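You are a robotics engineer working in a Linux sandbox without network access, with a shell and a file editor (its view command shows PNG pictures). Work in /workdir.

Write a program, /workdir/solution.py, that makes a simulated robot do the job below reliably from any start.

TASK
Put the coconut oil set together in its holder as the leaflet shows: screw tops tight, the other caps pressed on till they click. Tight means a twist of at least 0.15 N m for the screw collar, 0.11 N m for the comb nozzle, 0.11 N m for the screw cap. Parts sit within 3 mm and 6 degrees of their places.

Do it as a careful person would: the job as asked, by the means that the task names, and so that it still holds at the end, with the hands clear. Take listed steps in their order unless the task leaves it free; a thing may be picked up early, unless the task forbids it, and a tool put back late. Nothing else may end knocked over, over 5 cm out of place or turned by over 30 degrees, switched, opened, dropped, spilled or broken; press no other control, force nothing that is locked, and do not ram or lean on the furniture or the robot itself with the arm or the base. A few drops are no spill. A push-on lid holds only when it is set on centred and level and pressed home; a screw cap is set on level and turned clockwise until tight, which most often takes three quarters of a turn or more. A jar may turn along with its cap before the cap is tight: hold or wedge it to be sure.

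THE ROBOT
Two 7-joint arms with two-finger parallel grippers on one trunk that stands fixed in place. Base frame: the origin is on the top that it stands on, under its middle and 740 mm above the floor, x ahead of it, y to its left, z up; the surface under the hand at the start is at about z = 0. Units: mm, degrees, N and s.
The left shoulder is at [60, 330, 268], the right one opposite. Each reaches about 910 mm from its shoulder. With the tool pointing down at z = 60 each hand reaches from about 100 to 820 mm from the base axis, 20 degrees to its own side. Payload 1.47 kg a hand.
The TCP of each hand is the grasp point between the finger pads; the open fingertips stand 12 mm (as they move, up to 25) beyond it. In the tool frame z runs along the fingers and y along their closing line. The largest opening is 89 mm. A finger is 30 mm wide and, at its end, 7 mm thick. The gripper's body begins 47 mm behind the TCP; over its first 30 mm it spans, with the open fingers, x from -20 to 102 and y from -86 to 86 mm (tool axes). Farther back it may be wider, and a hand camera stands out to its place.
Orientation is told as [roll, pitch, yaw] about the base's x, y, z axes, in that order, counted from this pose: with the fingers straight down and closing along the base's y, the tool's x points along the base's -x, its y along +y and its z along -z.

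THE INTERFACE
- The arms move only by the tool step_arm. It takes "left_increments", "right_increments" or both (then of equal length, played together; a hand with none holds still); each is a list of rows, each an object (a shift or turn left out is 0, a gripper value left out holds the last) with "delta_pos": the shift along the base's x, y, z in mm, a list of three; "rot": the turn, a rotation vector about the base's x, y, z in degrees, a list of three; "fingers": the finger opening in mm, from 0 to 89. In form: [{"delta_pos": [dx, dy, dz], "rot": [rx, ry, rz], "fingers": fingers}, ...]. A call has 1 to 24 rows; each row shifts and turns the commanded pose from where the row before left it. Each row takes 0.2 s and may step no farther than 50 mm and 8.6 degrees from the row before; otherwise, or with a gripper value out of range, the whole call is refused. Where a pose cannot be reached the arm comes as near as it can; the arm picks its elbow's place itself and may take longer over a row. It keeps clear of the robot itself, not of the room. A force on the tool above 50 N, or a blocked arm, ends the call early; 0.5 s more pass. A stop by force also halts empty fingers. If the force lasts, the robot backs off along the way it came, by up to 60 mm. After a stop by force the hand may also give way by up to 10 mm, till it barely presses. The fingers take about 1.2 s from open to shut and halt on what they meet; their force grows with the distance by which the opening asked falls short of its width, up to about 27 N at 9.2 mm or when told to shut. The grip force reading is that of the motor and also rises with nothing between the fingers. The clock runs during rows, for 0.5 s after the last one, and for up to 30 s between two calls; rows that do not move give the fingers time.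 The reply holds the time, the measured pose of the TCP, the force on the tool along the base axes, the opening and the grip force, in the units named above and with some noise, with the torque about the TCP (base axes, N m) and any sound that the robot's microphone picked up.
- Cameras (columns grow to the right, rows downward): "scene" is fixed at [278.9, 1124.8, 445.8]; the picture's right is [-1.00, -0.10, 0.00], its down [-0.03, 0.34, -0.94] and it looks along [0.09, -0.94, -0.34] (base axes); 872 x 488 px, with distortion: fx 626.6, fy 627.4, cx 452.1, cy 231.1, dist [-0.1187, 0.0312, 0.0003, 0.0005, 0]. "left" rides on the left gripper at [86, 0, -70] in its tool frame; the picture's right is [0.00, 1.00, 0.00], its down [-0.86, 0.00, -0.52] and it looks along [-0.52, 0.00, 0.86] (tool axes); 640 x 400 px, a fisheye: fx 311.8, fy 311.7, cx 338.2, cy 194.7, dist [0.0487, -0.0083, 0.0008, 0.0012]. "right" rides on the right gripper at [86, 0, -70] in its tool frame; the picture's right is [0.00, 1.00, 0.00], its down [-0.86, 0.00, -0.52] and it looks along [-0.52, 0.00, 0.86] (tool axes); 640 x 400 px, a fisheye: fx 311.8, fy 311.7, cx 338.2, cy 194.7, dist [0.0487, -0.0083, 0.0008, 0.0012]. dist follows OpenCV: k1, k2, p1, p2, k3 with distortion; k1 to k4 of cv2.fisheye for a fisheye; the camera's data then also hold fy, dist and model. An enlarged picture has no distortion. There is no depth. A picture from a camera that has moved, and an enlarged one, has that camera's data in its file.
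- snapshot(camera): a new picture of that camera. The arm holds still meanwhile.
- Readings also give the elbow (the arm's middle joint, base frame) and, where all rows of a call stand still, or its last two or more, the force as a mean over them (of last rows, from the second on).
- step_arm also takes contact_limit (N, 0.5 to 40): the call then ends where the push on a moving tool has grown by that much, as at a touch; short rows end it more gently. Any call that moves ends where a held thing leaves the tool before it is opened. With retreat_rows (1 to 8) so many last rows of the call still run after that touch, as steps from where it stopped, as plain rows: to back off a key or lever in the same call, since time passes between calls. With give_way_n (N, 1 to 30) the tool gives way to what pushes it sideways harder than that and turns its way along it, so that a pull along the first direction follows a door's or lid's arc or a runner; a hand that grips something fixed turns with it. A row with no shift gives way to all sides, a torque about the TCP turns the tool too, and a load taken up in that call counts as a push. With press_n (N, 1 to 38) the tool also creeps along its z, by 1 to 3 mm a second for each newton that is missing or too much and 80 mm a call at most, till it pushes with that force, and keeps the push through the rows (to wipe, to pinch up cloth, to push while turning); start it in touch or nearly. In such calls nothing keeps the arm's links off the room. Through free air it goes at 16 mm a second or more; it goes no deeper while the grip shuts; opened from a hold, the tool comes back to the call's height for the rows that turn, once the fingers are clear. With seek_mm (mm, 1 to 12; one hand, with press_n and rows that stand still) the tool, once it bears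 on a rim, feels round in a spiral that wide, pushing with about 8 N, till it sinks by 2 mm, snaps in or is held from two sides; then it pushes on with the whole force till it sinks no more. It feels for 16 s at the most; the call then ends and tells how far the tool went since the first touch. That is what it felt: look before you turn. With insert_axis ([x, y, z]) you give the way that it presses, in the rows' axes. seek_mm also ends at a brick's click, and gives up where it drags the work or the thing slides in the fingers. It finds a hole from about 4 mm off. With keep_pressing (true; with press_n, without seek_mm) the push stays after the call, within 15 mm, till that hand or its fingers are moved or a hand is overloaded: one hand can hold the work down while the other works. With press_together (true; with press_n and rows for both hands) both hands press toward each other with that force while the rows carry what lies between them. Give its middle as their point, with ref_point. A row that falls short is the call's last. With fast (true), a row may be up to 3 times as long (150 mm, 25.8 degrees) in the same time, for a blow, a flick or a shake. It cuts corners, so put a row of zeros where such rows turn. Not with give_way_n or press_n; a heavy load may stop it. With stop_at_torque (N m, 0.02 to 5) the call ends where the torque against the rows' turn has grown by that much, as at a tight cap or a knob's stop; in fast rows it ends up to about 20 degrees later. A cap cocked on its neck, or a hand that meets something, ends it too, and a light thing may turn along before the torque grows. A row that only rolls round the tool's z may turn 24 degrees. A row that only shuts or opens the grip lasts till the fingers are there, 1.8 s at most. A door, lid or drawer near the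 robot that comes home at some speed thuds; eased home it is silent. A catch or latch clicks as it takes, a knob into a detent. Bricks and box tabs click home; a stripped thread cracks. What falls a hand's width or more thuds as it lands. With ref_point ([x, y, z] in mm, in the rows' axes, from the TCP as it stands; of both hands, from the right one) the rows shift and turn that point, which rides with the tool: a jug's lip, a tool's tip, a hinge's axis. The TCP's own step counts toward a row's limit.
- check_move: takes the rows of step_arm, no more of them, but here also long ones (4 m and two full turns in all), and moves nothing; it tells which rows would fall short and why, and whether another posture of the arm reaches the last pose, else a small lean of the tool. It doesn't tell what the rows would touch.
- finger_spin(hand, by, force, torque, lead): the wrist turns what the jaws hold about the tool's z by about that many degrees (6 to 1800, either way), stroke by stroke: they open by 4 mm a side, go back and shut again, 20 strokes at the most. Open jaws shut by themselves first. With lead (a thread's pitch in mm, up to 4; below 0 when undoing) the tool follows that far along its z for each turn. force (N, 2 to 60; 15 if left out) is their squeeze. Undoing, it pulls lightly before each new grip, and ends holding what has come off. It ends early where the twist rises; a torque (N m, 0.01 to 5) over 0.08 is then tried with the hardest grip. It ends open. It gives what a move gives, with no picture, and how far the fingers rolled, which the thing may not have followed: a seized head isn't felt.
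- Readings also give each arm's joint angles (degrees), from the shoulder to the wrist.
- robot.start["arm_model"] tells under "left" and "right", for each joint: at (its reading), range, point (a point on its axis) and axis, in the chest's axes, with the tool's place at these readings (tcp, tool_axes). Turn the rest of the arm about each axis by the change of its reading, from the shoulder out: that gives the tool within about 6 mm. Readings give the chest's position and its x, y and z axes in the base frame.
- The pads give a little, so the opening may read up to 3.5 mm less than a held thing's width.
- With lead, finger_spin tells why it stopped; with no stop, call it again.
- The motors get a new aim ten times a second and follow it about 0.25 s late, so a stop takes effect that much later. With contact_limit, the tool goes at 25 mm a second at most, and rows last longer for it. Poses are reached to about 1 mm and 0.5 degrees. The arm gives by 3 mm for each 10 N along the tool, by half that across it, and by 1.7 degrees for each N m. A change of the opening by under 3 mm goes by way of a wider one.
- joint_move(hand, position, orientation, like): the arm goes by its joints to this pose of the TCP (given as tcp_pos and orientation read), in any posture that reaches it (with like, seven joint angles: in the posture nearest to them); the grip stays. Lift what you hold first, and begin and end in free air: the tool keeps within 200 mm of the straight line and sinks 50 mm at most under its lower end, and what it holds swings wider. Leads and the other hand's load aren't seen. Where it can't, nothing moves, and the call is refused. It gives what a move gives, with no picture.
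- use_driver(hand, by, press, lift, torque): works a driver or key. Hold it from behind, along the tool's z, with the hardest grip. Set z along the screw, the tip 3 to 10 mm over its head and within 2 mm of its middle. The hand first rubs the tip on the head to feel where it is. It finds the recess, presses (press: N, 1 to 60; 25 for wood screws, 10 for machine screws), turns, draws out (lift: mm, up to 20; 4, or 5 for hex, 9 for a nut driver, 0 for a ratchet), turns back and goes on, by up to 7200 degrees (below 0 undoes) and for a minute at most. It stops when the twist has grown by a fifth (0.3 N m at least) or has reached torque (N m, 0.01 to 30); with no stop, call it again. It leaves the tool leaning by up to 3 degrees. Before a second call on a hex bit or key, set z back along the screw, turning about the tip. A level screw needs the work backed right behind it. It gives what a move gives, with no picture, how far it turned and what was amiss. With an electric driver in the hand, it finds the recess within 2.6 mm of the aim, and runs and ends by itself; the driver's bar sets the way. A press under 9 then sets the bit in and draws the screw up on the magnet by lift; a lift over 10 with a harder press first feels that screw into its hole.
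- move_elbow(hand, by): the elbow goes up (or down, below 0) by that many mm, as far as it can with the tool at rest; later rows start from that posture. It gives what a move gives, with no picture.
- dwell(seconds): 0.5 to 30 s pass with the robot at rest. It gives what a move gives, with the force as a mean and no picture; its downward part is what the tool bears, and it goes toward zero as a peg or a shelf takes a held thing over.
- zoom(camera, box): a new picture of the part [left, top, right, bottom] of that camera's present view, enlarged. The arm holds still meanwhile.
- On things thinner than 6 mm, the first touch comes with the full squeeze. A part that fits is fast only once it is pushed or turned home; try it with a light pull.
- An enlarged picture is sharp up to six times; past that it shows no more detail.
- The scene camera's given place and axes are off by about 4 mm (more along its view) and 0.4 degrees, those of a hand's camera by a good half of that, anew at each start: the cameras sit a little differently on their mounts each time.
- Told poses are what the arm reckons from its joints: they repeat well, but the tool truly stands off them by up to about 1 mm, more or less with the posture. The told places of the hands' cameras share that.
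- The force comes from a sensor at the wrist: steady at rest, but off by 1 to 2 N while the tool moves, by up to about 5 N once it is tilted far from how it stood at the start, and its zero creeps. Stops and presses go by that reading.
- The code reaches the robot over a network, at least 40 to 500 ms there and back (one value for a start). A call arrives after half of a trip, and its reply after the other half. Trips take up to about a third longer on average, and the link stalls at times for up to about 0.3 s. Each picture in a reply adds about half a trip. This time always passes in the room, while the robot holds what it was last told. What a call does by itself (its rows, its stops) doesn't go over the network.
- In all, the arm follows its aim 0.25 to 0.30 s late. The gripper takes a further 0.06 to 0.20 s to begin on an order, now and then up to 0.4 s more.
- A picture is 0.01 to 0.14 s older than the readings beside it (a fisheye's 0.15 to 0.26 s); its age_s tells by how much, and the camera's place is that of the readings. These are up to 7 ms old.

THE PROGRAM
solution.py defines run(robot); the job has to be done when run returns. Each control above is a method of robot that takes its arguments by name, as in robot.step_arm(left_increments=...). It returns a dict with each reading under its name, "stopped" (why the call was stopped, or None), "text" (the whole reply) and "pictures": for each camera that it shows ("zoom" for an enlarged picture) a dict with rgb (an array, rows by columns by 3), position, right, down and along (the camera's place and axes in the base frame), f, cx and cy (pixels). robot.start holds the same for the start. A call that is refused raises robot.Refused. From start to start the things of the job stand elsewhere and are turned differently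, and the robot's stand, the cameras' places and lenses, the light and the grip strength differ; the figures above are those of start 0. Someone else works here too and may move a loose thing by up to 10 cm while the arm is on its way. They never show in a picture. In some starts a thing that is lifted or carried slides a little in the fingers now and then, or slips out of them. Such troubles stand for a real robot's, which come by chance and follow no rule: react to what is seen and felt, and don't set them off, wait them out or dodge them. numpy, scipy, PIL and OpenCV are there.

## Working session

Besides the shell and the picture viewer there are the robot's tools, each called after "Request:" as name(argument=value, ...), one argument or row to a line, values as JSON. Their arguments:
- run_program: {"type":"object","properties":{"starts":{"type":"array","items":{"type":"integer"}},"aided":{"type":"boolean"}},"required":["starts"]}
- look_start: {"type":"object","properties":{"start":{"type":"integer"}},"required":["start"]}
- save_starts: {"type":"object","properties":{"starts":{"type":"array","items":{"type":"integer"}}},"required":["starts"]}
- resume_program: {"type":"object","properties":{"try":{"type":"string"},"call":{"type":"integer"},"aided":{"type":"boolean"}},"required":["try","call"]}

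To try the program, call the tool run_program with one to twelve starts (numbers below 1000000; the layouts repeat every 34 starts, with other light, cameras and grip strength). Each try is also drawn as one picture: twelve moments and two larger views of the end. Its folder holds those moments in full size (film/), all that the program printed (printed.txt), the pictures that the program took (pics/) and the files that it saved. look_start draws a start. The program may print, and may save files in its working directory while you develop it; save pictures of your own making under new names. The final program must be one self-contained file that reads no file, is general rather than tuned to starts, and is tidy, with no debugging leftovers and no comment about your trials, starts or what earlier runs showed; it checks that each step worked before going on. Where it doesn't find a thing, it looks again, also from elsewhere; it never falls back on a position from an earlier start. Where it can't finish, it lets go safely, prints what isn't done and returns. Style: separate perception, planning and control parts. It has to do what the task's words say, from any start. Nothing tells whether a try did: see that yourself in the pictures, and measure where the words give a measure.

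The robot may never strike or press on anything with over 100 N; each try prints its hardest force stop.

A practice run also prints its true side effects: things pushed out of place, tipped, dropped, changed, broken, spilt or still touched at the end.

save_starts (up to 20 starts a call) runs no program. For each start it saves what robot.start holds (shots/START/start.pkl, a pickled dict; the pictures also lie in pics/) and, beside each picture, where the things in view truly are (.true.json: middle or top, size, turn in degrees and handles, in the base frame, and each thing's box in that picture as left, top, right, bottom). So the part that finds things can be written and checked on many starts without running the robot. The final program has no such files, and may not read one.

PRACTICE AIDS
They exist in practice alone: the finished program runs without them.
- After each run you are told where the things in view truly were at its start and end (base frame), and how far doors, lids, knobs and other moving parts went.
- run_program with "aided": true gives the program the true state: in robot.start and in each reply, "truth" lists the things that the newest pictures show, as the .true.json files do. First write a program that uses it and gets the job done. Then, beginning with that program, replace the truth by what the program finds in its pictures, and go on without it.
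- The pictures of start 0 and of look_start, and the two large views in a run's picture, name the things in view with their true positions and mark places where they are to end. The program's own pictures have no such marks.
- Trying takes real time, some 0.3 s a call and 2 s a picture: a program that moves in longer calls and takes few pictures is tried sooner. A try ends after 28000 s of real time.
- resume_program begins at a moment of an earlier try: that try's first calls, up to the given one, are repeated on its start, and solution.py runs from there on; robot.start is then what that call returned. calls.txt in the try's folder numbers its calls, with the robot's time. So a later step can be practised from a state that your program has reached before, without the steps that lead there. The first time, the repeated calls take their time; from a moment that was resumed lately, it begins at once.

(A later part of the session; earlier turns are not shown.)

```bash
cd /workdir; ls runs/048_start200 runs/048_start200/film | head -40; head -5 runs/048_start200/calls.txt; grep -n -i "torque\|spin" runs/048_start200/calls.txt | head -20; cat src/70_skills.py
```

```text
runs/048_start200:
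calls.txt
film
film.png
pics
printed.txt
solution.py

runs/048_start200/film:
00_0s.png
01_32s.png
02_58s.png
03_97s.png
04_125s.png
05_184s.png
06_233s.png
07_330s.png
08_410s.png
09_562s.png
10_660s.png
11_743s.png
1 4.1 s step_arm
2 6.9 s step_arm
3 7.2 s snapshot
4 7.8 s zoom
5 8.4 s zoom


PITCH = 3.0
PRESS_FORCES = (8.0, 11.5, 15.0)
PECKS = np.array([0.17 * np.sqrt(k) * level(137.5 * k) for k in range(220)])
AIMING_ERROR = 0.8
MOUTH_PLAY = 0.6


class Skills:
    """The steps that bring a part from where it is to its seat; each raises Trouble if it does not work."""

    def __init__(self, crew):
        self.crew, self.world, self.planner = crew, crew.world, crew.planner

    def take(self, name, move):
        """Picks a part up."""
        self.crew.arms[move.hand].fingers(move.opening)
        try:
            with self._hovering(move) as arm:
                self._grip(arm, name, move)
        except Blocked:
            if name in self.world.places and not is_upright(self.world.places[name]):
                self.world.lose(name)
            raise
        if not self.crew.load:
            raise Trouble("it slipped out of the fingers")

    def set_down(self, spots):
        """Puts the load on the table, at the first of these spots that will do."""
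        hand, name, grip, _ = self.crew.load
        move = self.planner.set_down(hand, name, grip, spots)
        if not move:
            raise Trouble("there is no way to set it down")
        with self._hovering(move) as arm:
            self._lower(arm, move.goal, 12, 4)
            self._release(arm)
        pose = self.world.places[name]
        pose = Pose.upright(pose.p, pose.yaw) if is_upright(pose) else pose
        self.world.places[name] = pose.shifted(-UP * lowest(name, pose))

    def let_go(self):
        """Without a better way to be rid of the load: lowers it where it is, and lets go if it comes to rest."""
        hand, name, grip, _ = self.crew.load
        arm = self.crew.arms[hand]
        high = arm.aim
        drop = min(lowest(name, high @ grip) + 6, lowest_finger_point(high, arm.opening) + 2)
        if self._lower(arm, high.shifted(-UP * drop), 40, 4):
            self._release(arm)
            self.world.lose(name)
        arm.line(high)

    def fit(self, move):
        """Brings the load to its seat and makes it fast."""
        with self._hovering(move) as arm:
            self._take_aim(arm)
            self._bring_home(arm, move)

    def fasten_again(self, name, move):
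        """Takes hold of a part that is on its seat but not known to be fast, and makes it so."""
        self.crew.arms[move.hand].fingers(move.opening)
        with self._hovering(move) as arm:
            self._grip(arm, name, move)
            self._bring_home(arm, move)

    @contextlib.contextmanager
    def _hovering(self, move):
        """Brings a hand to a move's hover and afterwards, whatever happens, back up."""
        arm = self.crew.arms[move.hand]
        try:
            self.crew.travel(move.hand, move.postures)
            try:
                arm.line(move.hover, contact_limit=10)
                yield arm
            finally:
                self._withdraw(arm, move)
        except Blocked:
            self.planner.failures.append(move)
            self.crew.doubt_load()
            raise

    def _withdraw(self, arm, move):
        for _ in range(2):
            out = self._back_out(arm, move)
            with contextlib.suppress(Blocked):
                if not arm.play(arm.rows_to(out, out.shifted(move.high.p - move.hover.p), step=25))["stopped"]:
                    break
        self.crew.check_load()

    @staticmethod
    def _back_out(arm, move):
        """The pose at the hover's height that the tool gets to by the way that it came."""
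        way = move.hover.p - move.goal.p
        return arm.aim.shifted(way * max(move.hover.p[2] - arm.aim.p[2], 0) / way[2])

    def _look_at(self, arm, things, covers, margin):
        """A close-up of what can be seen of these (name, pose)."""
        eye = self.crew.eyes[arm.name]
        seen = [pose @ SHAPES[name].outline(pose, eye.camera(), covers, 60)[0] for name, pose in things]
        return eye.look(np.vstack(seen + [things[0][1] @ SHAPES[things[0][0]].corners[-1:]]), margin)

    def _grip(self, arm, name, move):
        """From the hover: goes down to a part and shuts the fingers on it."""
        aimed = self._aim_at(arm, name, move)
        arm.line(aimed.hover, aimed.goal, step=15, contact_limit=8)
        arm.fingers(0)
        if not is_caught(name, self.world.places[name], arm.pose, arm.opening):
            arm.fingers(move.opening)
            self.world.lose(name)
            raise Blocked("the fingers did not get it")
        self.crew.load = Load(arm.name, name, centred(name, arm.pose.inverse() @ self.world.places.pop(name)))

    def _aim_at(self, arm, name, move):
        """Finds a part anew if it can be seen from the hover, and returns the move with the changes this calls for."""
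        old, covers = self.world.places[name], self.world.covers([name])
        reach = 18 if is_lying(old) else 8
        view = self._look_at(arm, [(name, old)], covers, reach + 4)
        if view.is_hidden(name, old, covers):
            return move
        fit = view.track(name, old, covers, reach, reach)
        middle = old @ (0, 0, PARTS[name].waist)
        shift, turned = fit.pose @ (0, 0, PARTS[name].waist) - middle, wrap(bearing(fit.pose) - bearing(old))
        if fit.support < (TRACKED if np.linalg.norm(shift) < 4 else LEAST_SUPPORT + 0.03) or fit.count < FEWEST_EDGES:
            self.world.lose(name)
            raise Trouble("it is not where it was")
        self.world.places[name] = view.right_way_round(name, fit.pose, covers)
        if self.world.places[name] is not fit.pose:
            raise Trouble("it is the other way round")
        if name == "nozzle" and is_upright(old):
            if abs(wrap(fit.pose.yaw - move.goal.yaw, 180)) > 31:
                raise Trouble("its comb is in the way of the fingers")
            turned = 0.0
        hover, goal = (pose.turned(UP * turned, middle).shifted(shift) for pose in (move.hover, move.goal))
        move = move._replace(hover=hover, goal=goal)
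        if (np.linalg.norm(shift) > 4 or abs(turned) > 6) and not self.planner.can_follow(name, move):
            raise Trouble("it stands otherwise than it seemed from afar")
        return move

    def _release(self, arm):
        _, name, grip, _ = self.crew.load
        arm.bear(arm.pose, 0)
        self.world.places[name], self.crew.load = arm.pose @ grip, None
        arm.fingers(max(PARTS[name].width, arm.opening) + SPARE_OPENING - 2)

    def _take_aim(self, arm):
        """Measures the load and what it goes onto in one picture."""
        world, (hand, name, grip, _) = self.world, self.crew.load
        onto, held, seat = PARTS[name].onto, arm.pose @ grip, world.seat(name)
        mouth_at = world.top([onto])
        ring = Cylinder(Pose(seat.p * [1, 1, 0]), PARTS[name].width / 2 + 9, mouth_at - 15, mouth_at + 3).outline()
        view = self.crew.eyes[hand].look(np.vstack([held @ SHAPES[name].corners, ring]), 4)
        fit = view.in_hand(name, held)
        if fit.support < (TRACKED if agree(fit.pose, held) else SURE):
            self.crew.load = Load(hand, name, arm.pose.inverse() @ view.slid(name, held).pose)
            self.crew.doubt_load()
            raise Trouble("it has slid in the fingers")
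        self.crew.load = Load(hand, name, arm.pose.inverse() @ fit.pose)
        guide, skip = ("blue with roller", [onto, "roller"]) if name == "cap" else (onto, [onto])
        target = view.track(guide, world.places[onto], world.covers(skip) + [(SHAPES[name], fit.pose)], 5, 2)
        if target.support < (FAINT if agree(target.pose, world.places[onto]) else TRACKED):
            world.lose("holder")
            raise Blocked("its place is not where it was")
        world.move(onto, target.pose)

    @staticmethod
    def _lower(arm, goal, slow_from, limit):
        """Goes down to a little past the goal, or till the tool meets something; tells whether it did."""
        slow = Pose(np.r_[goal.p[:2], min(goal.p[2] + slow_from, arm.aim.p[2])], goal.R)
        rows = arm.rows_to(Pose(np.r_[goal.p[:2], arm.aim.p[2]], goal.R), slow, step=4)
        rows += arm.rows_to(goal.shifted(-UP * 3), step=2, start=slow)
        return bool(arm.play(rows, contact_limit=limit)["stopped"])

    def _height(self, arm):
        """How far the load is over its seat."""
        _, name, grip, _ = self.crew.load
        return (arm.pose @ grip).p[2] - self.world.seat(name).p[2]

    def _bring_home(self, arm, move):
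        """Lowers the load onto its seat, makes it fast, lets go of it and looks at it."""
        name = self.crew.load.name
        part, clicks = PARTS[name], self.crew.link.clicks
        goal = self._insert(arm)
        try:
            if part.how == "press":
                self._press(arm, goal, clicks)
            elif part.how == "screw":
                self._screw(arm)
        finally:
            self._release(arm)
        if part.how == "press" and self.crew.link.clicks == clicks:
            self._press_from_above(arm, name)
        arm.line(self._back_out(arm, move))
        self._inspect(arm, name)

    def _has_entered(self, arm):
        return self._height(arm) < PARTS[self.crew.load.name].travel

    def _insert(self, arm):
        """Lowers the load till it bears on its seat, not on a rim; returns the tool pose that has it home."""
        _, name, grip, _ = self.crew.load
        seat, yaw = self.world.seat(name), (arm.pose @ grip).yaw
        if name in POCKETS:
            yaw += wrap(seat.yaw - yaw, 90)
        goal = Pose.upright(seat.p, yaw) @ grip.inverse()
        entry = self.world.top(self.world.in_line_with(seat.p) + [PARTS[name].onto]) - seat.p[2] + 3
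        if self._height(arm) > entry:
            arm.line(goal.shifted(UP * self._height(arm)), goal.shifted(UP * entry), step=10)
        goal = self._peck_in(arm, goal)
        if not self._has_entered(arm):
            raise Blocked("it came down on a rim")
        return goal

    def _peck_in(self, arm, aim):
        """Lowers the load at the likeliest spot round the aim; each touch on a rim rules out the spots near it."""
        name = self.crew.load.name
        odds = np.hypot(np.linalg.norm(PECKS, axis=1), AIMING_ERROR) ** -3
        for _ in range(24):
            goal = aim.shifted(PECKS[np.argmax(odds)])
            if name == "collar":
                self._centre_pump(arm, goal)
            self._lower(arm, goal, PARTS[name].travel + 8, 8 if name in POCKETS else 3)
            if self._has_entered(arm):
                break
            apart = np.linalg.norm((aim.p + PECKS - arm.pose.p)[:, :2], axis=1)
            odds *= 1 - 0.95 * np.exp(-(apart / MOUTH_PLAY) ** 2)
            arm.line(arm.aim.shifted(UP * 3))
        return goal

    @staticmethod
    def _centre_pump(arm, goal):
        """Swirls the collar round the loose pump, just over its flange, which nudges the pump to the middle."""
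        middle = goal.shifted(UP * 16)
        swirl = [middle.shifted(radius * level(36 * k)) for k, radius in enumerate(np.linspace(5.6, 4.2, 20))]
        arm.line(middle, *swirl, middle, contact_limit=8)

    def _press(self, arm, goal, clicks):
        """Presses the load home by the grip, as hard as that bears."""
        for force in PRESS_FORCES:
            if self.crew.link.clicks == clicks:
                arm.bear(goal, force)

    def _press_from_above(self, arm, name):
        """Presses on a part's top with the shut fingers till it clicks."""
        clicks, top = self.crew.link.clicks, self.world.seat(name) @ (0, 0, SHAPES[name].height)
        goal = Pose(top - arm.aim.R[:, 2] * fingertip(0), arm.aim.R)
        above = goal.shifted(UP * 14)
        arm.line(arm.aim.shifted(UP * (above.p[2] - arm.aim.p[2])), above)
        arm.fingers(0)
        self._lower(arm, goal, 10, 4)
        for force in (12, 18, 25):
            if self.crew.link.clicks == clicks:
                arm.bear(goal, force)
        arm.line(above)
        arm.fingers(PARTS[name].width + SPARE_OPENING)

    def _screw(self, arm):
        """Turns the load clockwise, stroke by stroke, till it is tight."""
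        name, idle = self.crew.load.name, arm.twist
        for _ in range(10):
            stroke, early = self._room_to_turn(arm, 60), self._height(arm) > 3.5
            arm.bear(Pose.tool(self.world.seat(name).p, arm.aim.yaw), 4 if early else 1)
            if arm.roll(stroke, 24 if early else 14, PITCH, stop_at_torque=0.08)["stopped"]:
                if self._tighten(arm, idle + 1.5 * PARTS[name].twist) > idle + 1.25 * PARTS[name].twist:
                    return
        raise Trouble("it does not get tight")

    def _room_to_turn(self, arm, wanted):
        """How far the wrist can turn the load clockwise; takes a new grip further back if that is less than wanted."""
        hand, name, grip, _ = self.crew.load
        ahead, back = self.planner.roll_range(hand, name, arm.q, self.crew.solids(other_hand(hand)))
        if ahead >= wanted:
            return ahead
        if name == "nozzle":
            back = clear_of_comb((arm.pose @ grip).yaw - arm.pose.yaw, back)
        if ahead + back < 18:
            raise Trouble("the wrist has no room to turn it")
        if back > 0:
            arm.bear(arm.pose, 0)
            held = Pose.upright(np.r_[self.world.seat(name).p[:2], (arm.pose @ grip).p[2]], (arm.pose @ grip).yaw)
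            arm.fingers(regrip_opening(name))
            arm.play(arm.rows_to(Pose.tool(np.r_[held.p[:2], arm.aim.p[2]], arm.aim.yaw)))
            arm.roll(-back)
            arm.fingers(0)
            self.crew.load = Load(hand, name, arm.pose.inverse() @ held)
        return ahead + back

    def _tighten(self, arm, enough):
        """Turns on in small steps till the twist is enough or no longer grows; returns the greatest twist."""
        steps, twists = min(self._room_to_turn(arm, 36) / 3, 20), [arm.twist]
        while twists[-1] < enough and len(twists) <= steps:
            arm.roll(3)
            twists.append(arm.twist)
        arm.roll(-2)
        return max(twists)

    def _inspect(self, arm, name):
        """Makes sure by sight that a part is home."""
        seat = Pose.upright(self.world.seat(name).p, self.world.places[name].yaw)
        covers = self.world.covers([name])
        view = self._look_at(arm, [(name, seat)], covers, 10)
        fit = view.seated(name, seat, covers)
        if fit.support < FAINT:
            self.world.lose(name)
            raise Trouble("it is not to be seen on its seat")
        self.world.places[name] = fit.pose
        if fit.pose.p[2] > seat.p[2] + 3:
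            raise Trouble("it stands too high")
        self.world.places[name] = seat
```

View /workdir/runs/048_start210/film.png

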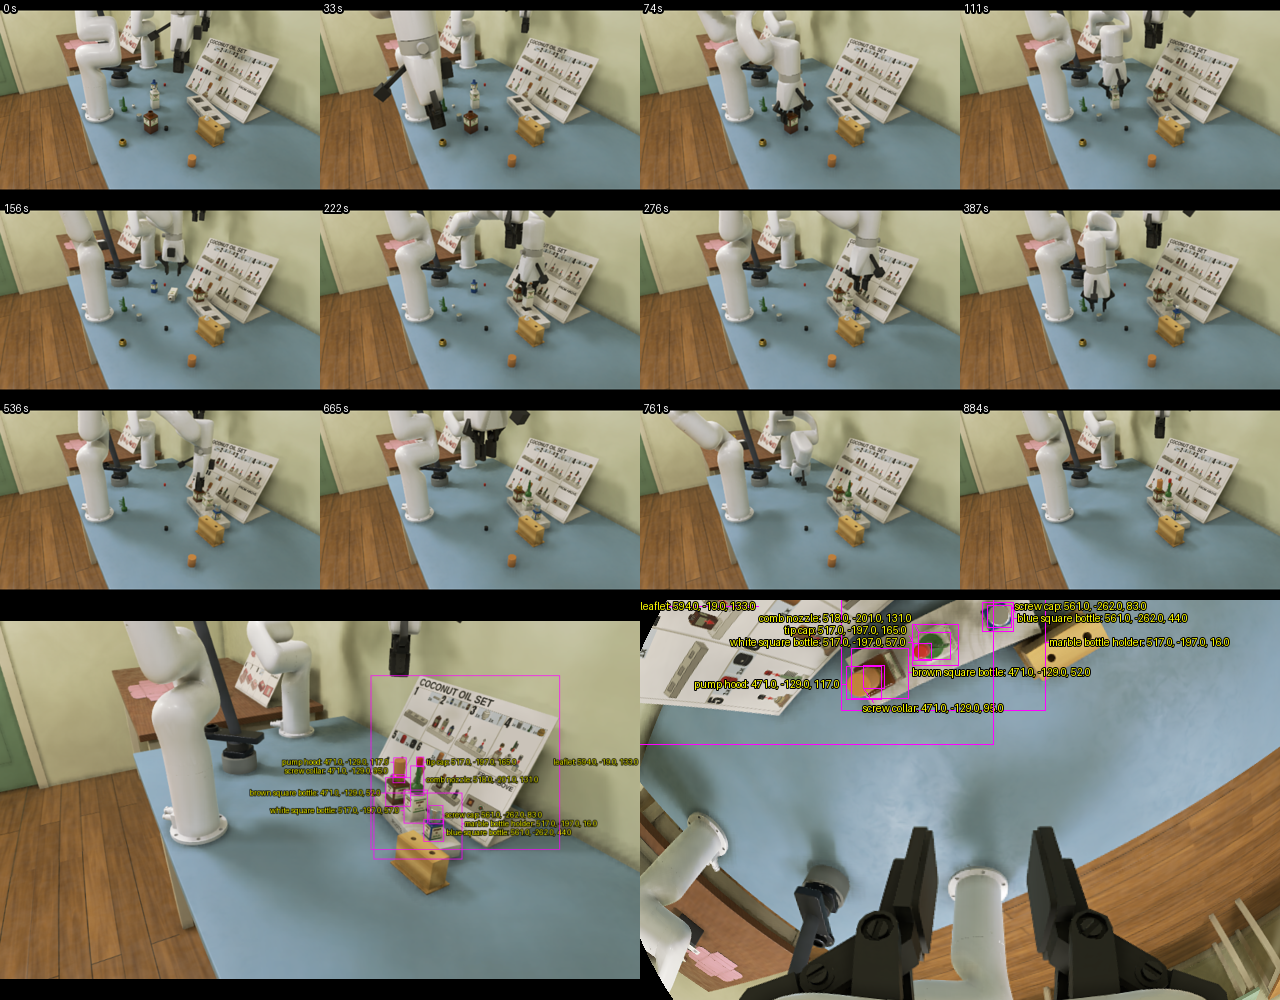

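```bash
cd /workdir; rm -f view/a.png; ls runs/048_start200/pics | wc -l; ls runs/048_start200/pics | tail -12; python3 - <<'E'
import glob, cv2, numpy as np
tiles=[]
for d in sorted(glob.glob('runs/048_start*')):
    im=cv2.imread(d+'/film.png'); t=im[620:980,0:640]
    f=sorted(glob.glob(d+'/film/*.png'))[-1]; t=cv2.resize(cv2.imread(f),(654,366),interpolation=cv2.INTER_AREA)
    cv2.putText(t,d[-3:],(5,25),0,0.9,(0,0,255),2); tiles.append(t)
tiles+= [tiles[0]*0]*2
cv2.imwrite('view/a.png',np.vstack([np.hstack(tiles[i:i+3]) for i in range(0,12,3)]))
E
```

```text
158
393_zoom.json
393_zoom.png
402_zoom.json
402_zoom.png
408_zoom.json
408_zoom.png
424_zoom.json
424_zoom.png
430_zoom.json
430_zoom.png
440_zoom.json
440_zoom.png
```

View /workdir/view/a.png

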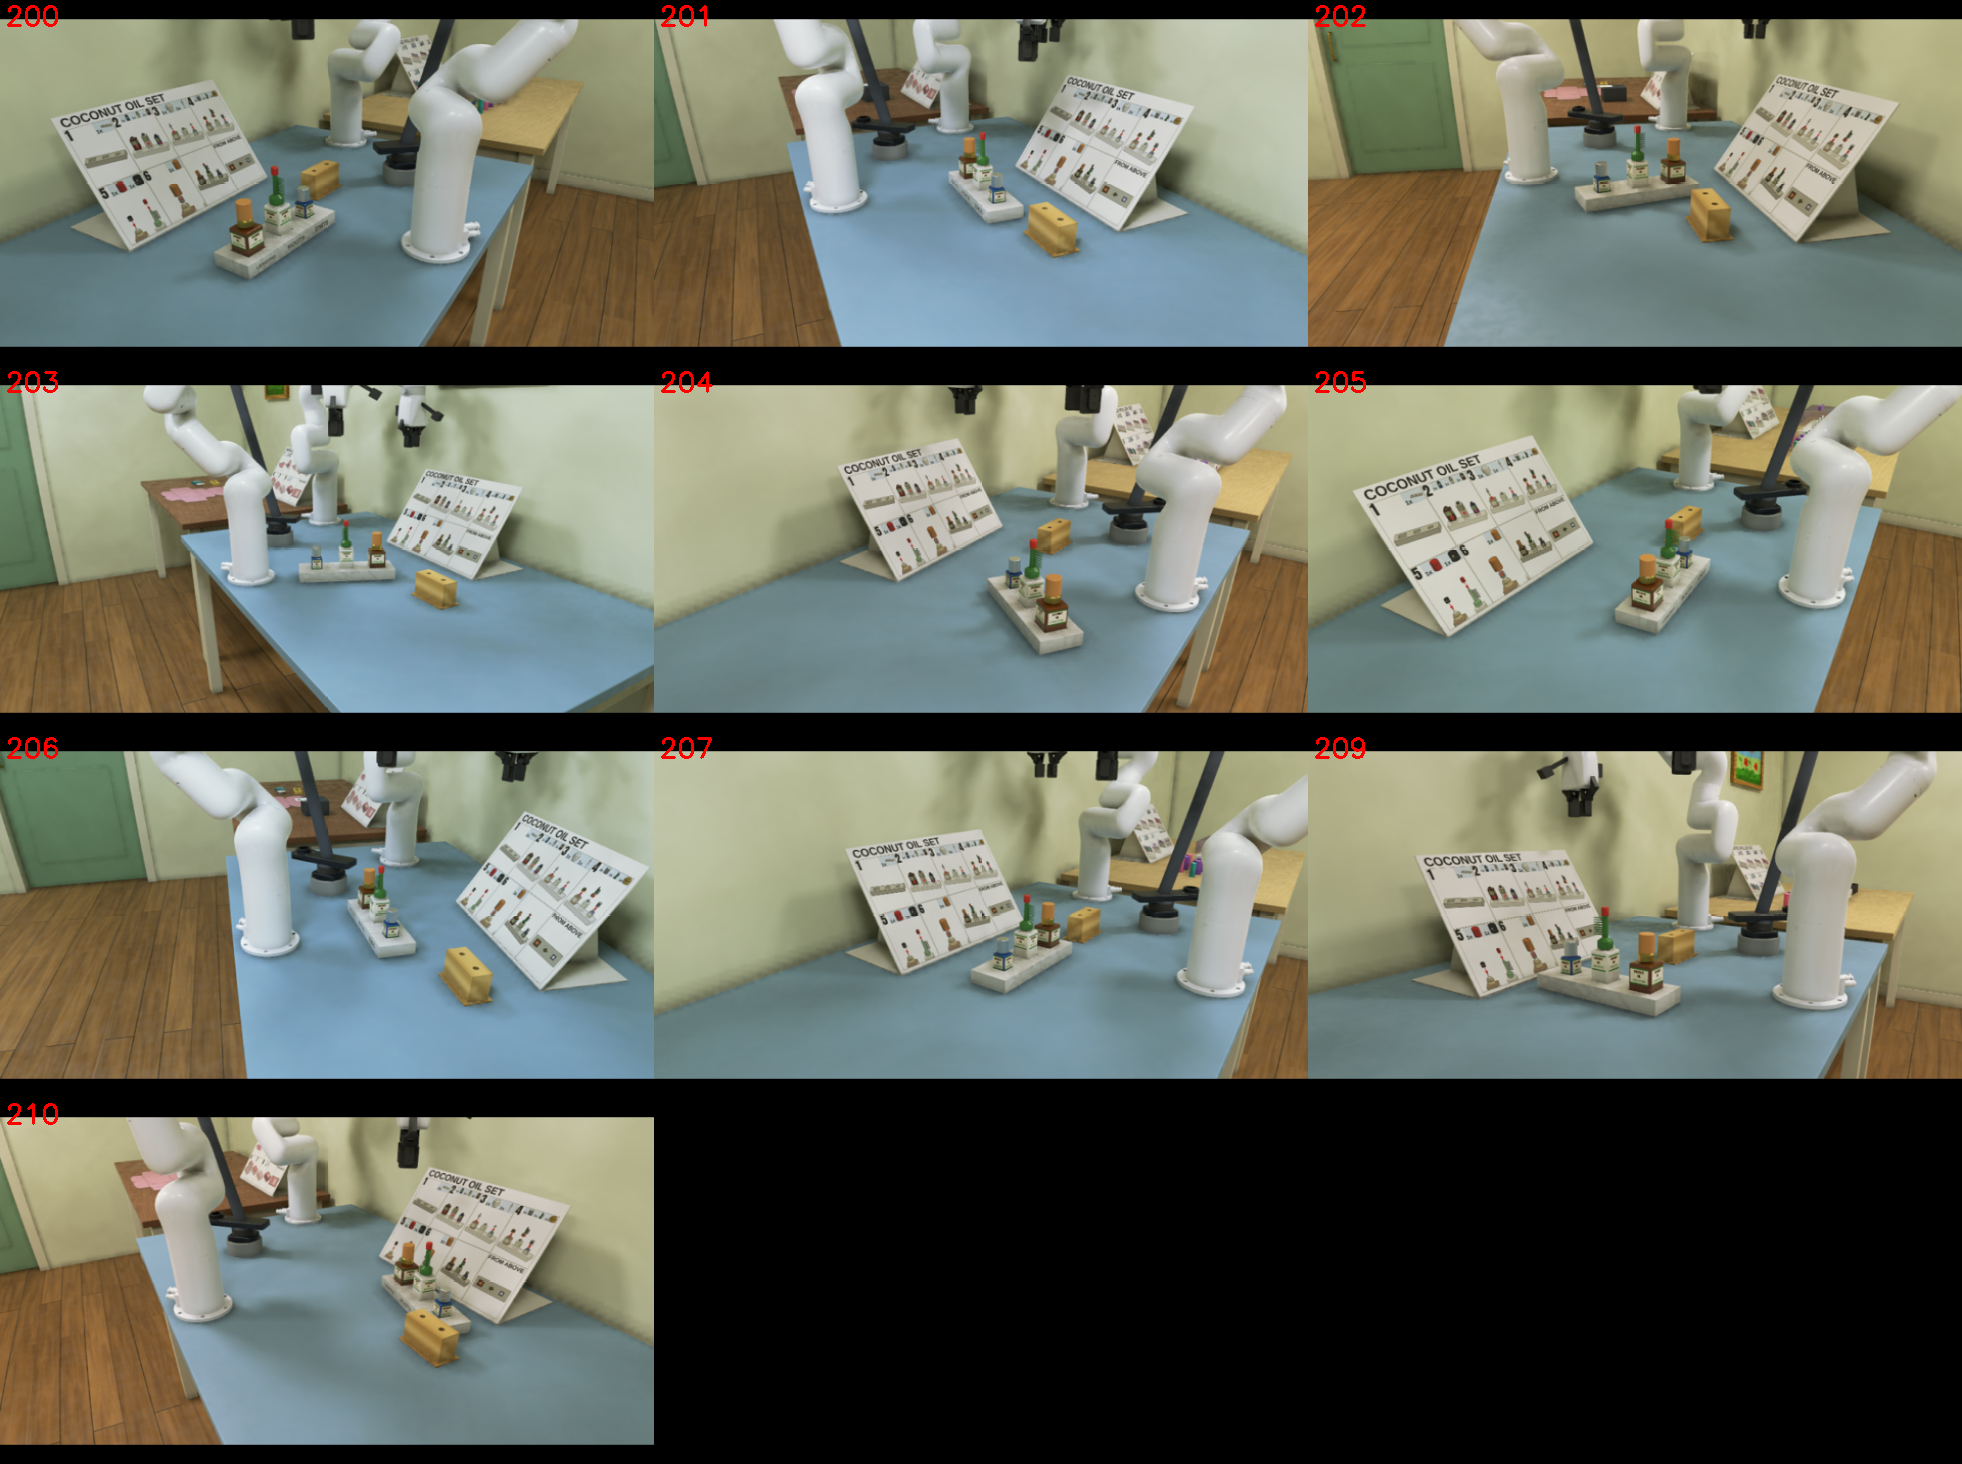

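```bash
cd /workdir; cat src/80_job.py src/60_control.py src/25_parts.py src/64_crew.py
```

```text
# ======================================================================================
# The job
# ======================================================================================

ATTEMPTS = 24
THINGS = ("holder", "block", "pump", "brown", "white", "blue", "nozzle", "hood", "collar", "tip", "button", "roller",
          "cap")


class Job:
    """Fits the parts one after the other, in the leaflet's order."""

    def __init__(self, robot):
        self.crew = Crew(robot)
        self.world, self.planner = self.crew.world, self.crew.planner
        self.scout, self.skills = Scout(self.crew), Skills(self.crew)

    def look_round(self):
        self.scout.find_leaflet(self.crew.first_views)
        self.crew.wake()
        self.scout.search(THINGS, self.crew.first_views)

    def put_on(self, name):
        """Gets one part home."""
        self.planner.failures.clear()
        for _ in range(ATTEMPTS):
            try:
                if self._advance(name):
                    return
            except Trouble as trouble:
                print(f"{PARTS[name].title}: {trouble}")
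                self.crew.check_load()
        raise DeadEnd(f"the {PARTS[name].title} does not get home")

    def _advance(self, name):
        """Takes a part one leg further; tells whether it is home."""
        crew, planner = self.crew, self.planner
        self._find("holder")
        if not crew.load:
            for thing in (name, *self.world.lost):
                self._find(thing)
            if self.world.is_over_its_seat(name):
                self.skills.fasten_again(name, self._needed(name, planner.regrip(name)))
                return True
            leg = self._needed(name, planner.next_leg(name))
            self.skills.take(leg.name, leg.pick)
            if leg.spot is not None:
                self.skills.set_down([leg.spot, *planner.free_spots(leg.pick.goal.p, leg.pick.hand)[:5]])
                return False
        move = crew.load.firm and crew.load.name == name and planner.fit(crew.load.hand, name, crew.load.grip)
        if move:
            self.skills.fit(move)
        else:
            self._unload()
        return bool(move)

    def _needed(self, name, plan):
        """Without a plan for a part, the next attempt starts afresh with a new look at it."""
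        if not plan:
            self.planner.failures.clear()
            self.world.lose(name)
            raise Trouble("no arm can get at it")
        return plan

    def _find(self, name):
        """Looks for a thing whose place is not known: round where it was lost, and then everywhere."""
        places, last = self.world.places, self.world.lost.get(name)
        for again in (False, True, True):
            if name not in places:
                if again and name == "pump":
                    places.pop("block", None)
                missing = ["block"] * (name == "pump" and "block" not in places) + [name]
                self.scout.search(missing, near=None if again else last and last.p, fallen=again or bool(last))
        if name not in places:
            raise DeadEnd(f"the {PARTS[name].title if name in PARTS else name} is not to be found")

    def _unload(self):
        hand = self.crew.load.hand
        self.skills.set_down(self.planner.free_spots(self.crew.arms[hand].pose.p, hand)[:6])

    def finish(self):
        """Puts down what is still held, and takes the hands away."""
        for way in (self._unload, self._unload, self.skills.let_go):
            with contextlib.suppress(Trouble):
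                if self.crew.load:
                    way()
        for hand in HANDS:
            with contextlib.suppress(Trouble):
                self.crew.retire(hand)


def run(robot):
    job, to_do = None, list(PARTS)
    try:
        job = Job(robot)
        job.look_round()
        while to_do:
            job.put_on(to_do[0])
            to_do.pop(0)
    except Exception as trouble:  # Whatever went wrong, the hands still have to let go and move away.
        print(f"Giving up: {trouble}")
    if job:
        job.finish()
    print("Not done: " + ", ".join(PARTS[name].title for name in to_do) if to_do else "The set is put together.")


# ======================================================================================
# Control
# ======================================================================================

class Link:
    """The robot, with its newest readings and a count of the clicks that it has heard."""

    def __init__(self, robot):
        self.robot, self.state, self.clicks = robot, robot.start, 0

    def call(self, name, **arguments):
        try:
            reply = getattr(self.robot, name)(**arguments)
        except self.robot.Refused as refusal:
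            raise Refusal(f"{name} was refused: {refusal}") from None
        if "left_tcp_pos" in reply:
            self.state = reply
        self.clicks += any(sound in str(reply.get("heard")) for sound in ("snap", "click"))
        return reply


class Arm:
    """One arm's motions."""

    def __init__(self, link, name):
        self.link, self.name = link, name
        chest = Pose(link.state["chest position"], np.transpose(link.state["chest axes"]))
        self.chain = Chain(link.state["arm_model"][name], chest)
        self.aim = self.pose

    def reading(self, key):
        return np.array(self.link.state[f"{self.name}_{key}"], float)

    @property
    def pose(self):
        return Pose.from_reading(self.reading("tcp_pos"), self.reading("orientation"))

    @property
    def q(self):
        return self.reading("joint angles")

    @property
    def opening(self):
        return float(self.reading("opening"))

    @property
    def twist(self):
        return float(self.reading("wrist_torque")[2])

    def play(self, rows, **options):
        """Plays the rows; returns the last reply. After a hard knock the arm goes back to the posture it came from."""
        for first in range(0, len(rows), 24):
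            before = self.q
            reply = self.link.call("step_arm", **{f"{self.name}_increments": rows[first:first + 24]}, **options)
            if "passed its limit" in str(reply["stopped"]):
                self.aim = self.pose
                self._hop(before)
                raise Blocked(f"the {self.name} hand struck something")
            for row in rows[first:first + 24]:
                self.aim = Pose(self.aim.p + row.get("delta_pos", 0), turn(row.get("rot", (0, 0, 0))) @ self.aim.R)
            if reply["stopped"] or options.keys() & {"press_n", "give_way_n", "ref_point"}:
                self.aim = self.pose
            if reply["stopped"]:
                break
        return reply

    def rows_to(self, *poses, step=30.0, start=None):
        """The rows that lead through these poses."""
        rows = []
        for a, b in itertools.pairwise((start or self.aim, *poses)):
            shift, rotation = b.p - a.p, turn_vector(b.R @ a.R.T)
            count = int(np.ceil(max(np.linalg.norm(shift) / step, np.linalg.norm(rotation) / 8, 0.001)))
            rows += [{"delta_pos": (shift / count).tolist(), "rot": (rotation / count).tolist()}] * count
        return rows

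    def line(self, *poses, step=30.0, **options):
        """Straight moves that must not be stopped; they end at rest."""
        self._insist(self.play(self.rows_to(*poses, step=step) + [{}], **options))
        if np.linalg.norm(self.pose.p - poses[-1].p) > 6:
            raise Blocked(f"the {self.name} hand fell short of its aim")

    def roll(self, angle, step=24.0, pitch=0.0, **options):
        """Turns the tool clockwise, as seen from above, and follows a thread of this pitch."""
        count = int(np.ceil(abs(angle) / step))
        row = {"rot": [0, 0, -angle / count], "delta_pos": [0, 0, -pitch * angle / count / 360]}
        return self.play([row] * count, **options)

    def bear(self, pose, force):
        """Aims so far past the pose, at its present height, that the tool pushes straight down with this force."""
        shift, rotation = self.chain.give(self.q, UP * force)
        aim = Pose(np.r_[pose.p[:2], self.pose.p[2]] - shift, turn(-rotation) @ pose.R)
        return self.play(self.rows_to(aim, step=2.5))

    def fingers(self, opening):
        return self.play([{"fingers": float(np.clip(opening, 0, FULL_OPENING))}])

    def joints(self, goal, halvings=4):
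        """A joint move in hops short enough to be played as they are."""
        start = self.q
        p = self.chain.forward(np.linspace(start, goal, 9))[0]
        straight = segment_distance(p, p[0], p[-1]).max() < 110 and p[:, 2].min() > min(p[0, 2], p[-1, 2]) - 25
        if not halvings:
            return self._hop(goal)
        if straight:
            with contextlib.suppress(Refusal):
                return self._hop(goal)
        self.joints((start + goal) / 2, halvings - 1)
        return self.joints(goal, halvings - 1)

    def _hop(self, goal):
        position, orientation = self.chain.pose(goal).reading()
        reply = self.link.call("joint_move", hand=self.name, position=position, orientation=orientation,
                               like=np.asarray(goal).tolist())
        self.aim = self.pose if reply["stopped"] else Pose.from_reading(position, orientation)
        self._insist(reply)

    def _insist(self, reply):
        if "left the tool" in str(reply["stopped"]):
            raise Trouble("it slipped out of the fingers")
        if reply["stopped"]:
            raise Blocked(f"the {self.name} arm was stopped on its way")


# ======================================================================================
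# The set
# ======================================================================================

class Part(NamedTuple):
    """One part of the set. Heights count from a part's foot, along its axis."""

    title: str
    onto: str           # what it is fitted to
    how: str            # "set", "press" or "screw"
    seat: float         # the height of its foot over that thing's foot when it is home
    travel: float       # how far above its seat it may first bear, once it has found its way
    width: float        # between the fingers
    reach: float        # the height that the fingertips go down to
    waist: float        # the height at which it is gripped when it lies
    twist: float = 0.0  # what counts as tight, in N m


PARTS = {
    "brown": Part("brown bottle", "holder", "set", 8, 5.0, 42, 48, 42),
    "white": Part("white bottle", "holder", "set", 8, 5.0, 36, 55, 52),
    "blue": Part("blue bottle", "holder", "set", 8, 5.0, 28, 36, 38),
    "pump": Part("pump", "brown", "set", 29.7, 2.5, 12, 62.5, 41),
    "roller": Part("roller ball insert", "blue", "press", 66, 3.5, 15, 7.5, 9.5),
    "cap": Part("screw cap", "blue", "screw", 60.3, 9.0, 23, 8, 21, 0.11),
    "collar": Part("screw collar", "brown", "screw", 76.5, 9.0, 27, 3, 9, 0.15),
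    "nozzle": Part("comb nozzle", "white", "screw", 87, 9.0, 27, 4, 6, 0.11),
    "tip": Part("tip cap", "nozzle", "press", 62, 4.0, 13, 3, 9),
    "button": Part("pump button", "pump", "press", 75.5, 4.0, 16, 3, 9),
    "hood": Part("pump hood", "collar", "press", 15.5, 3.0, 26, 12, 25),
}


class Load(NamedTuple):
    """A part in a hand; `grip` is its pose in the tool frame, which is only roughly known once it is not `firm`."""

    hand: str
    name: str
    grip: Pose
    firm: bool = True


class Crew:
    """Both arms, moved so that they keep clear of each other and of the things."""

    def __init__(self, robot):
        self.link = Link(robot)
        self.arms = {hand: Arm(self.link, hand) for hand in HANDS}
        self.eyes = {hand: Eye(self.link, arm) for hand, arm in self.arms.items()}
        self.stand = stand_solids([arm.chain.shoulder for arm in self.arms.values()])
        pictures = {camera: Picture(data) for camera, data in robot.start["pictures"].items()}
        self.scene_tint = table_tint(pictures["scene"].rgb)
        self.first_views = [self.view(camera, picture) for camera, picture in pictures.items()]
        self.world = World(Table(self.first_views))
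        self.planner = Planner(self.world, {hand: arm.chain for hand, arm in self.arms.items()})
        self.load = None

    def outlines(self, camera, q=None):
        """What of the robot may hide the table from a camera, with that camera's arm at q or where it is."""
        solids, outlines = list(self.stand), []
        for hand, arm in self.arms.items():
            if hand == camera:
                posture = arm.q if q is None else q
                solids += arm.chain.link_solids(posture)
                outlines += outlines_of(hand_covers(arm.pose if q is None else arm.chain.pose(q), arm.opening))
            else:
                solids += arm.chain.solids(arm.q, arm.opening)
        return outlines + [solid.outline() for solid in solids]

    def view(self, camera, picture=None):
        """A wide view from one of the cameras."""
        if camera in HANDS:
            return View(picture or self.eyes[camera].glance(), self.eyes[camera].tint, self.outlines(camera))
        picture = picture or Picture(self.link.call("snapshot", camera=camera)["pictures"][camera])
        return View(picture, self.scene_tint, self.outlines(camera), trust=0.3)

    def wake(self):
        """Raises both hands above all that may stand on the table, and half shuts them."""
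        for arm in self.arms.values():
            rows = arm.rows_to(arm.pose.shifted(UP * max(340 - arm.pose.p[2], 0)))
            arm.play(rows + [{"fingers": HALF_OPEN}, {}, {}])

    def solids(self, hand):
        """An arm as it stands, with its load."""
        arm = self.arms[hand]
        solids = arm.chain.solids(arm.q, arm.opening)
        if self.load and self.load.hand == hand:
            balls = load_balls(self.load.name, arm.pose @ self.load.grip)
            solids.append(Capsule(balls[0, :3], balls[-1, :3], balls[0, 3], SELF_GAP))
        return solids

    def check_load(self):
        """Notes it if the load has left the fingers, or has turned between them."""
        if self.load:
            arm, name = self.arms[self.load.hand], self.load.name
            if arm.opening < EMPTY:
                self.world.lose(name, arm.pose @ self.load.grip)
                self.load = None
                arm.fingers(HALF_OPEN)
            elif not grips(name, arm.opening):
                self.load = self.load._replace(firm=False)

    def doubt_load(self):
        """Calls for a new grip on the load, unless it is the pump, which cannot be stood on the table."""
        if self.load and self.load.name != "pump":
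            self.load = self.load._replace(firm=False)

    def _route(self, hand, goal):
        arm, load = self.arms[hand], self.load if self.load and self.load.hand == hand else None
        body = self.planner.body(hand, arm.opening, load=load and load_balls(load.name, load.grip),
                                 others=self.solids(other_hand(hand)), travelling=True)
        stays_upright = load and all(is_upright(tool @ load.grip) for tool in (arm.pose, arm.chain.pose(goal)))
        return Router(body, arm.q, goal, load.grip.R[:, 2] if stays_upright else None).route()

    def _reach(self, hand, goals):
        """Brings an arm to the first of these postures that it finds a way to; tells whether it did."""
        for goal in goals:
            if np.abs(goal - self.arms[hand].q).max() < 1:
                return True
            route = self.planner.room(hand, goal, self.solids(other_hand(hand))) > 0 and self._route(hand, goal)
            if route:
                with contextlib.suppress(Refusal):
                    for q in route:
                        self.arms[hand].joints(q)
                    return True
        return False

    def retire(self, hand):
        """Brings an arm to one of its resting postures."""
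        other = other_hand(hand)
        return self._reach(hand, self.planner.rests_for(other, self.arms[other].q[None], self.arms[hand].q)[:3])

    def travel(self, hand, postures):
        """Brings an arm to the first of these postures, with the other arm out of the way of them all."""
        postures, other = np.atleast_2d(postures), other_hand(hand)
        for stuck in (False, True):
            if stuck:
                self.retire(hand)
            way = np.vstack([postures, np.linspace(self.arms[hand].q, postures[0], 8)])
            if stuck or self.planner.room(hand, way, self.solids(other)) < 35:
                self._reach(other, self.planner.rests_for(hand, postures, self.arms[other].q, way)[:3])
            if self.planner.room(hand, postures, self.solids(other)) > 0 and self._reach(hand, postures[:1]):
                return
        raise Blocked(f"the {hand} arm finds no way")
```

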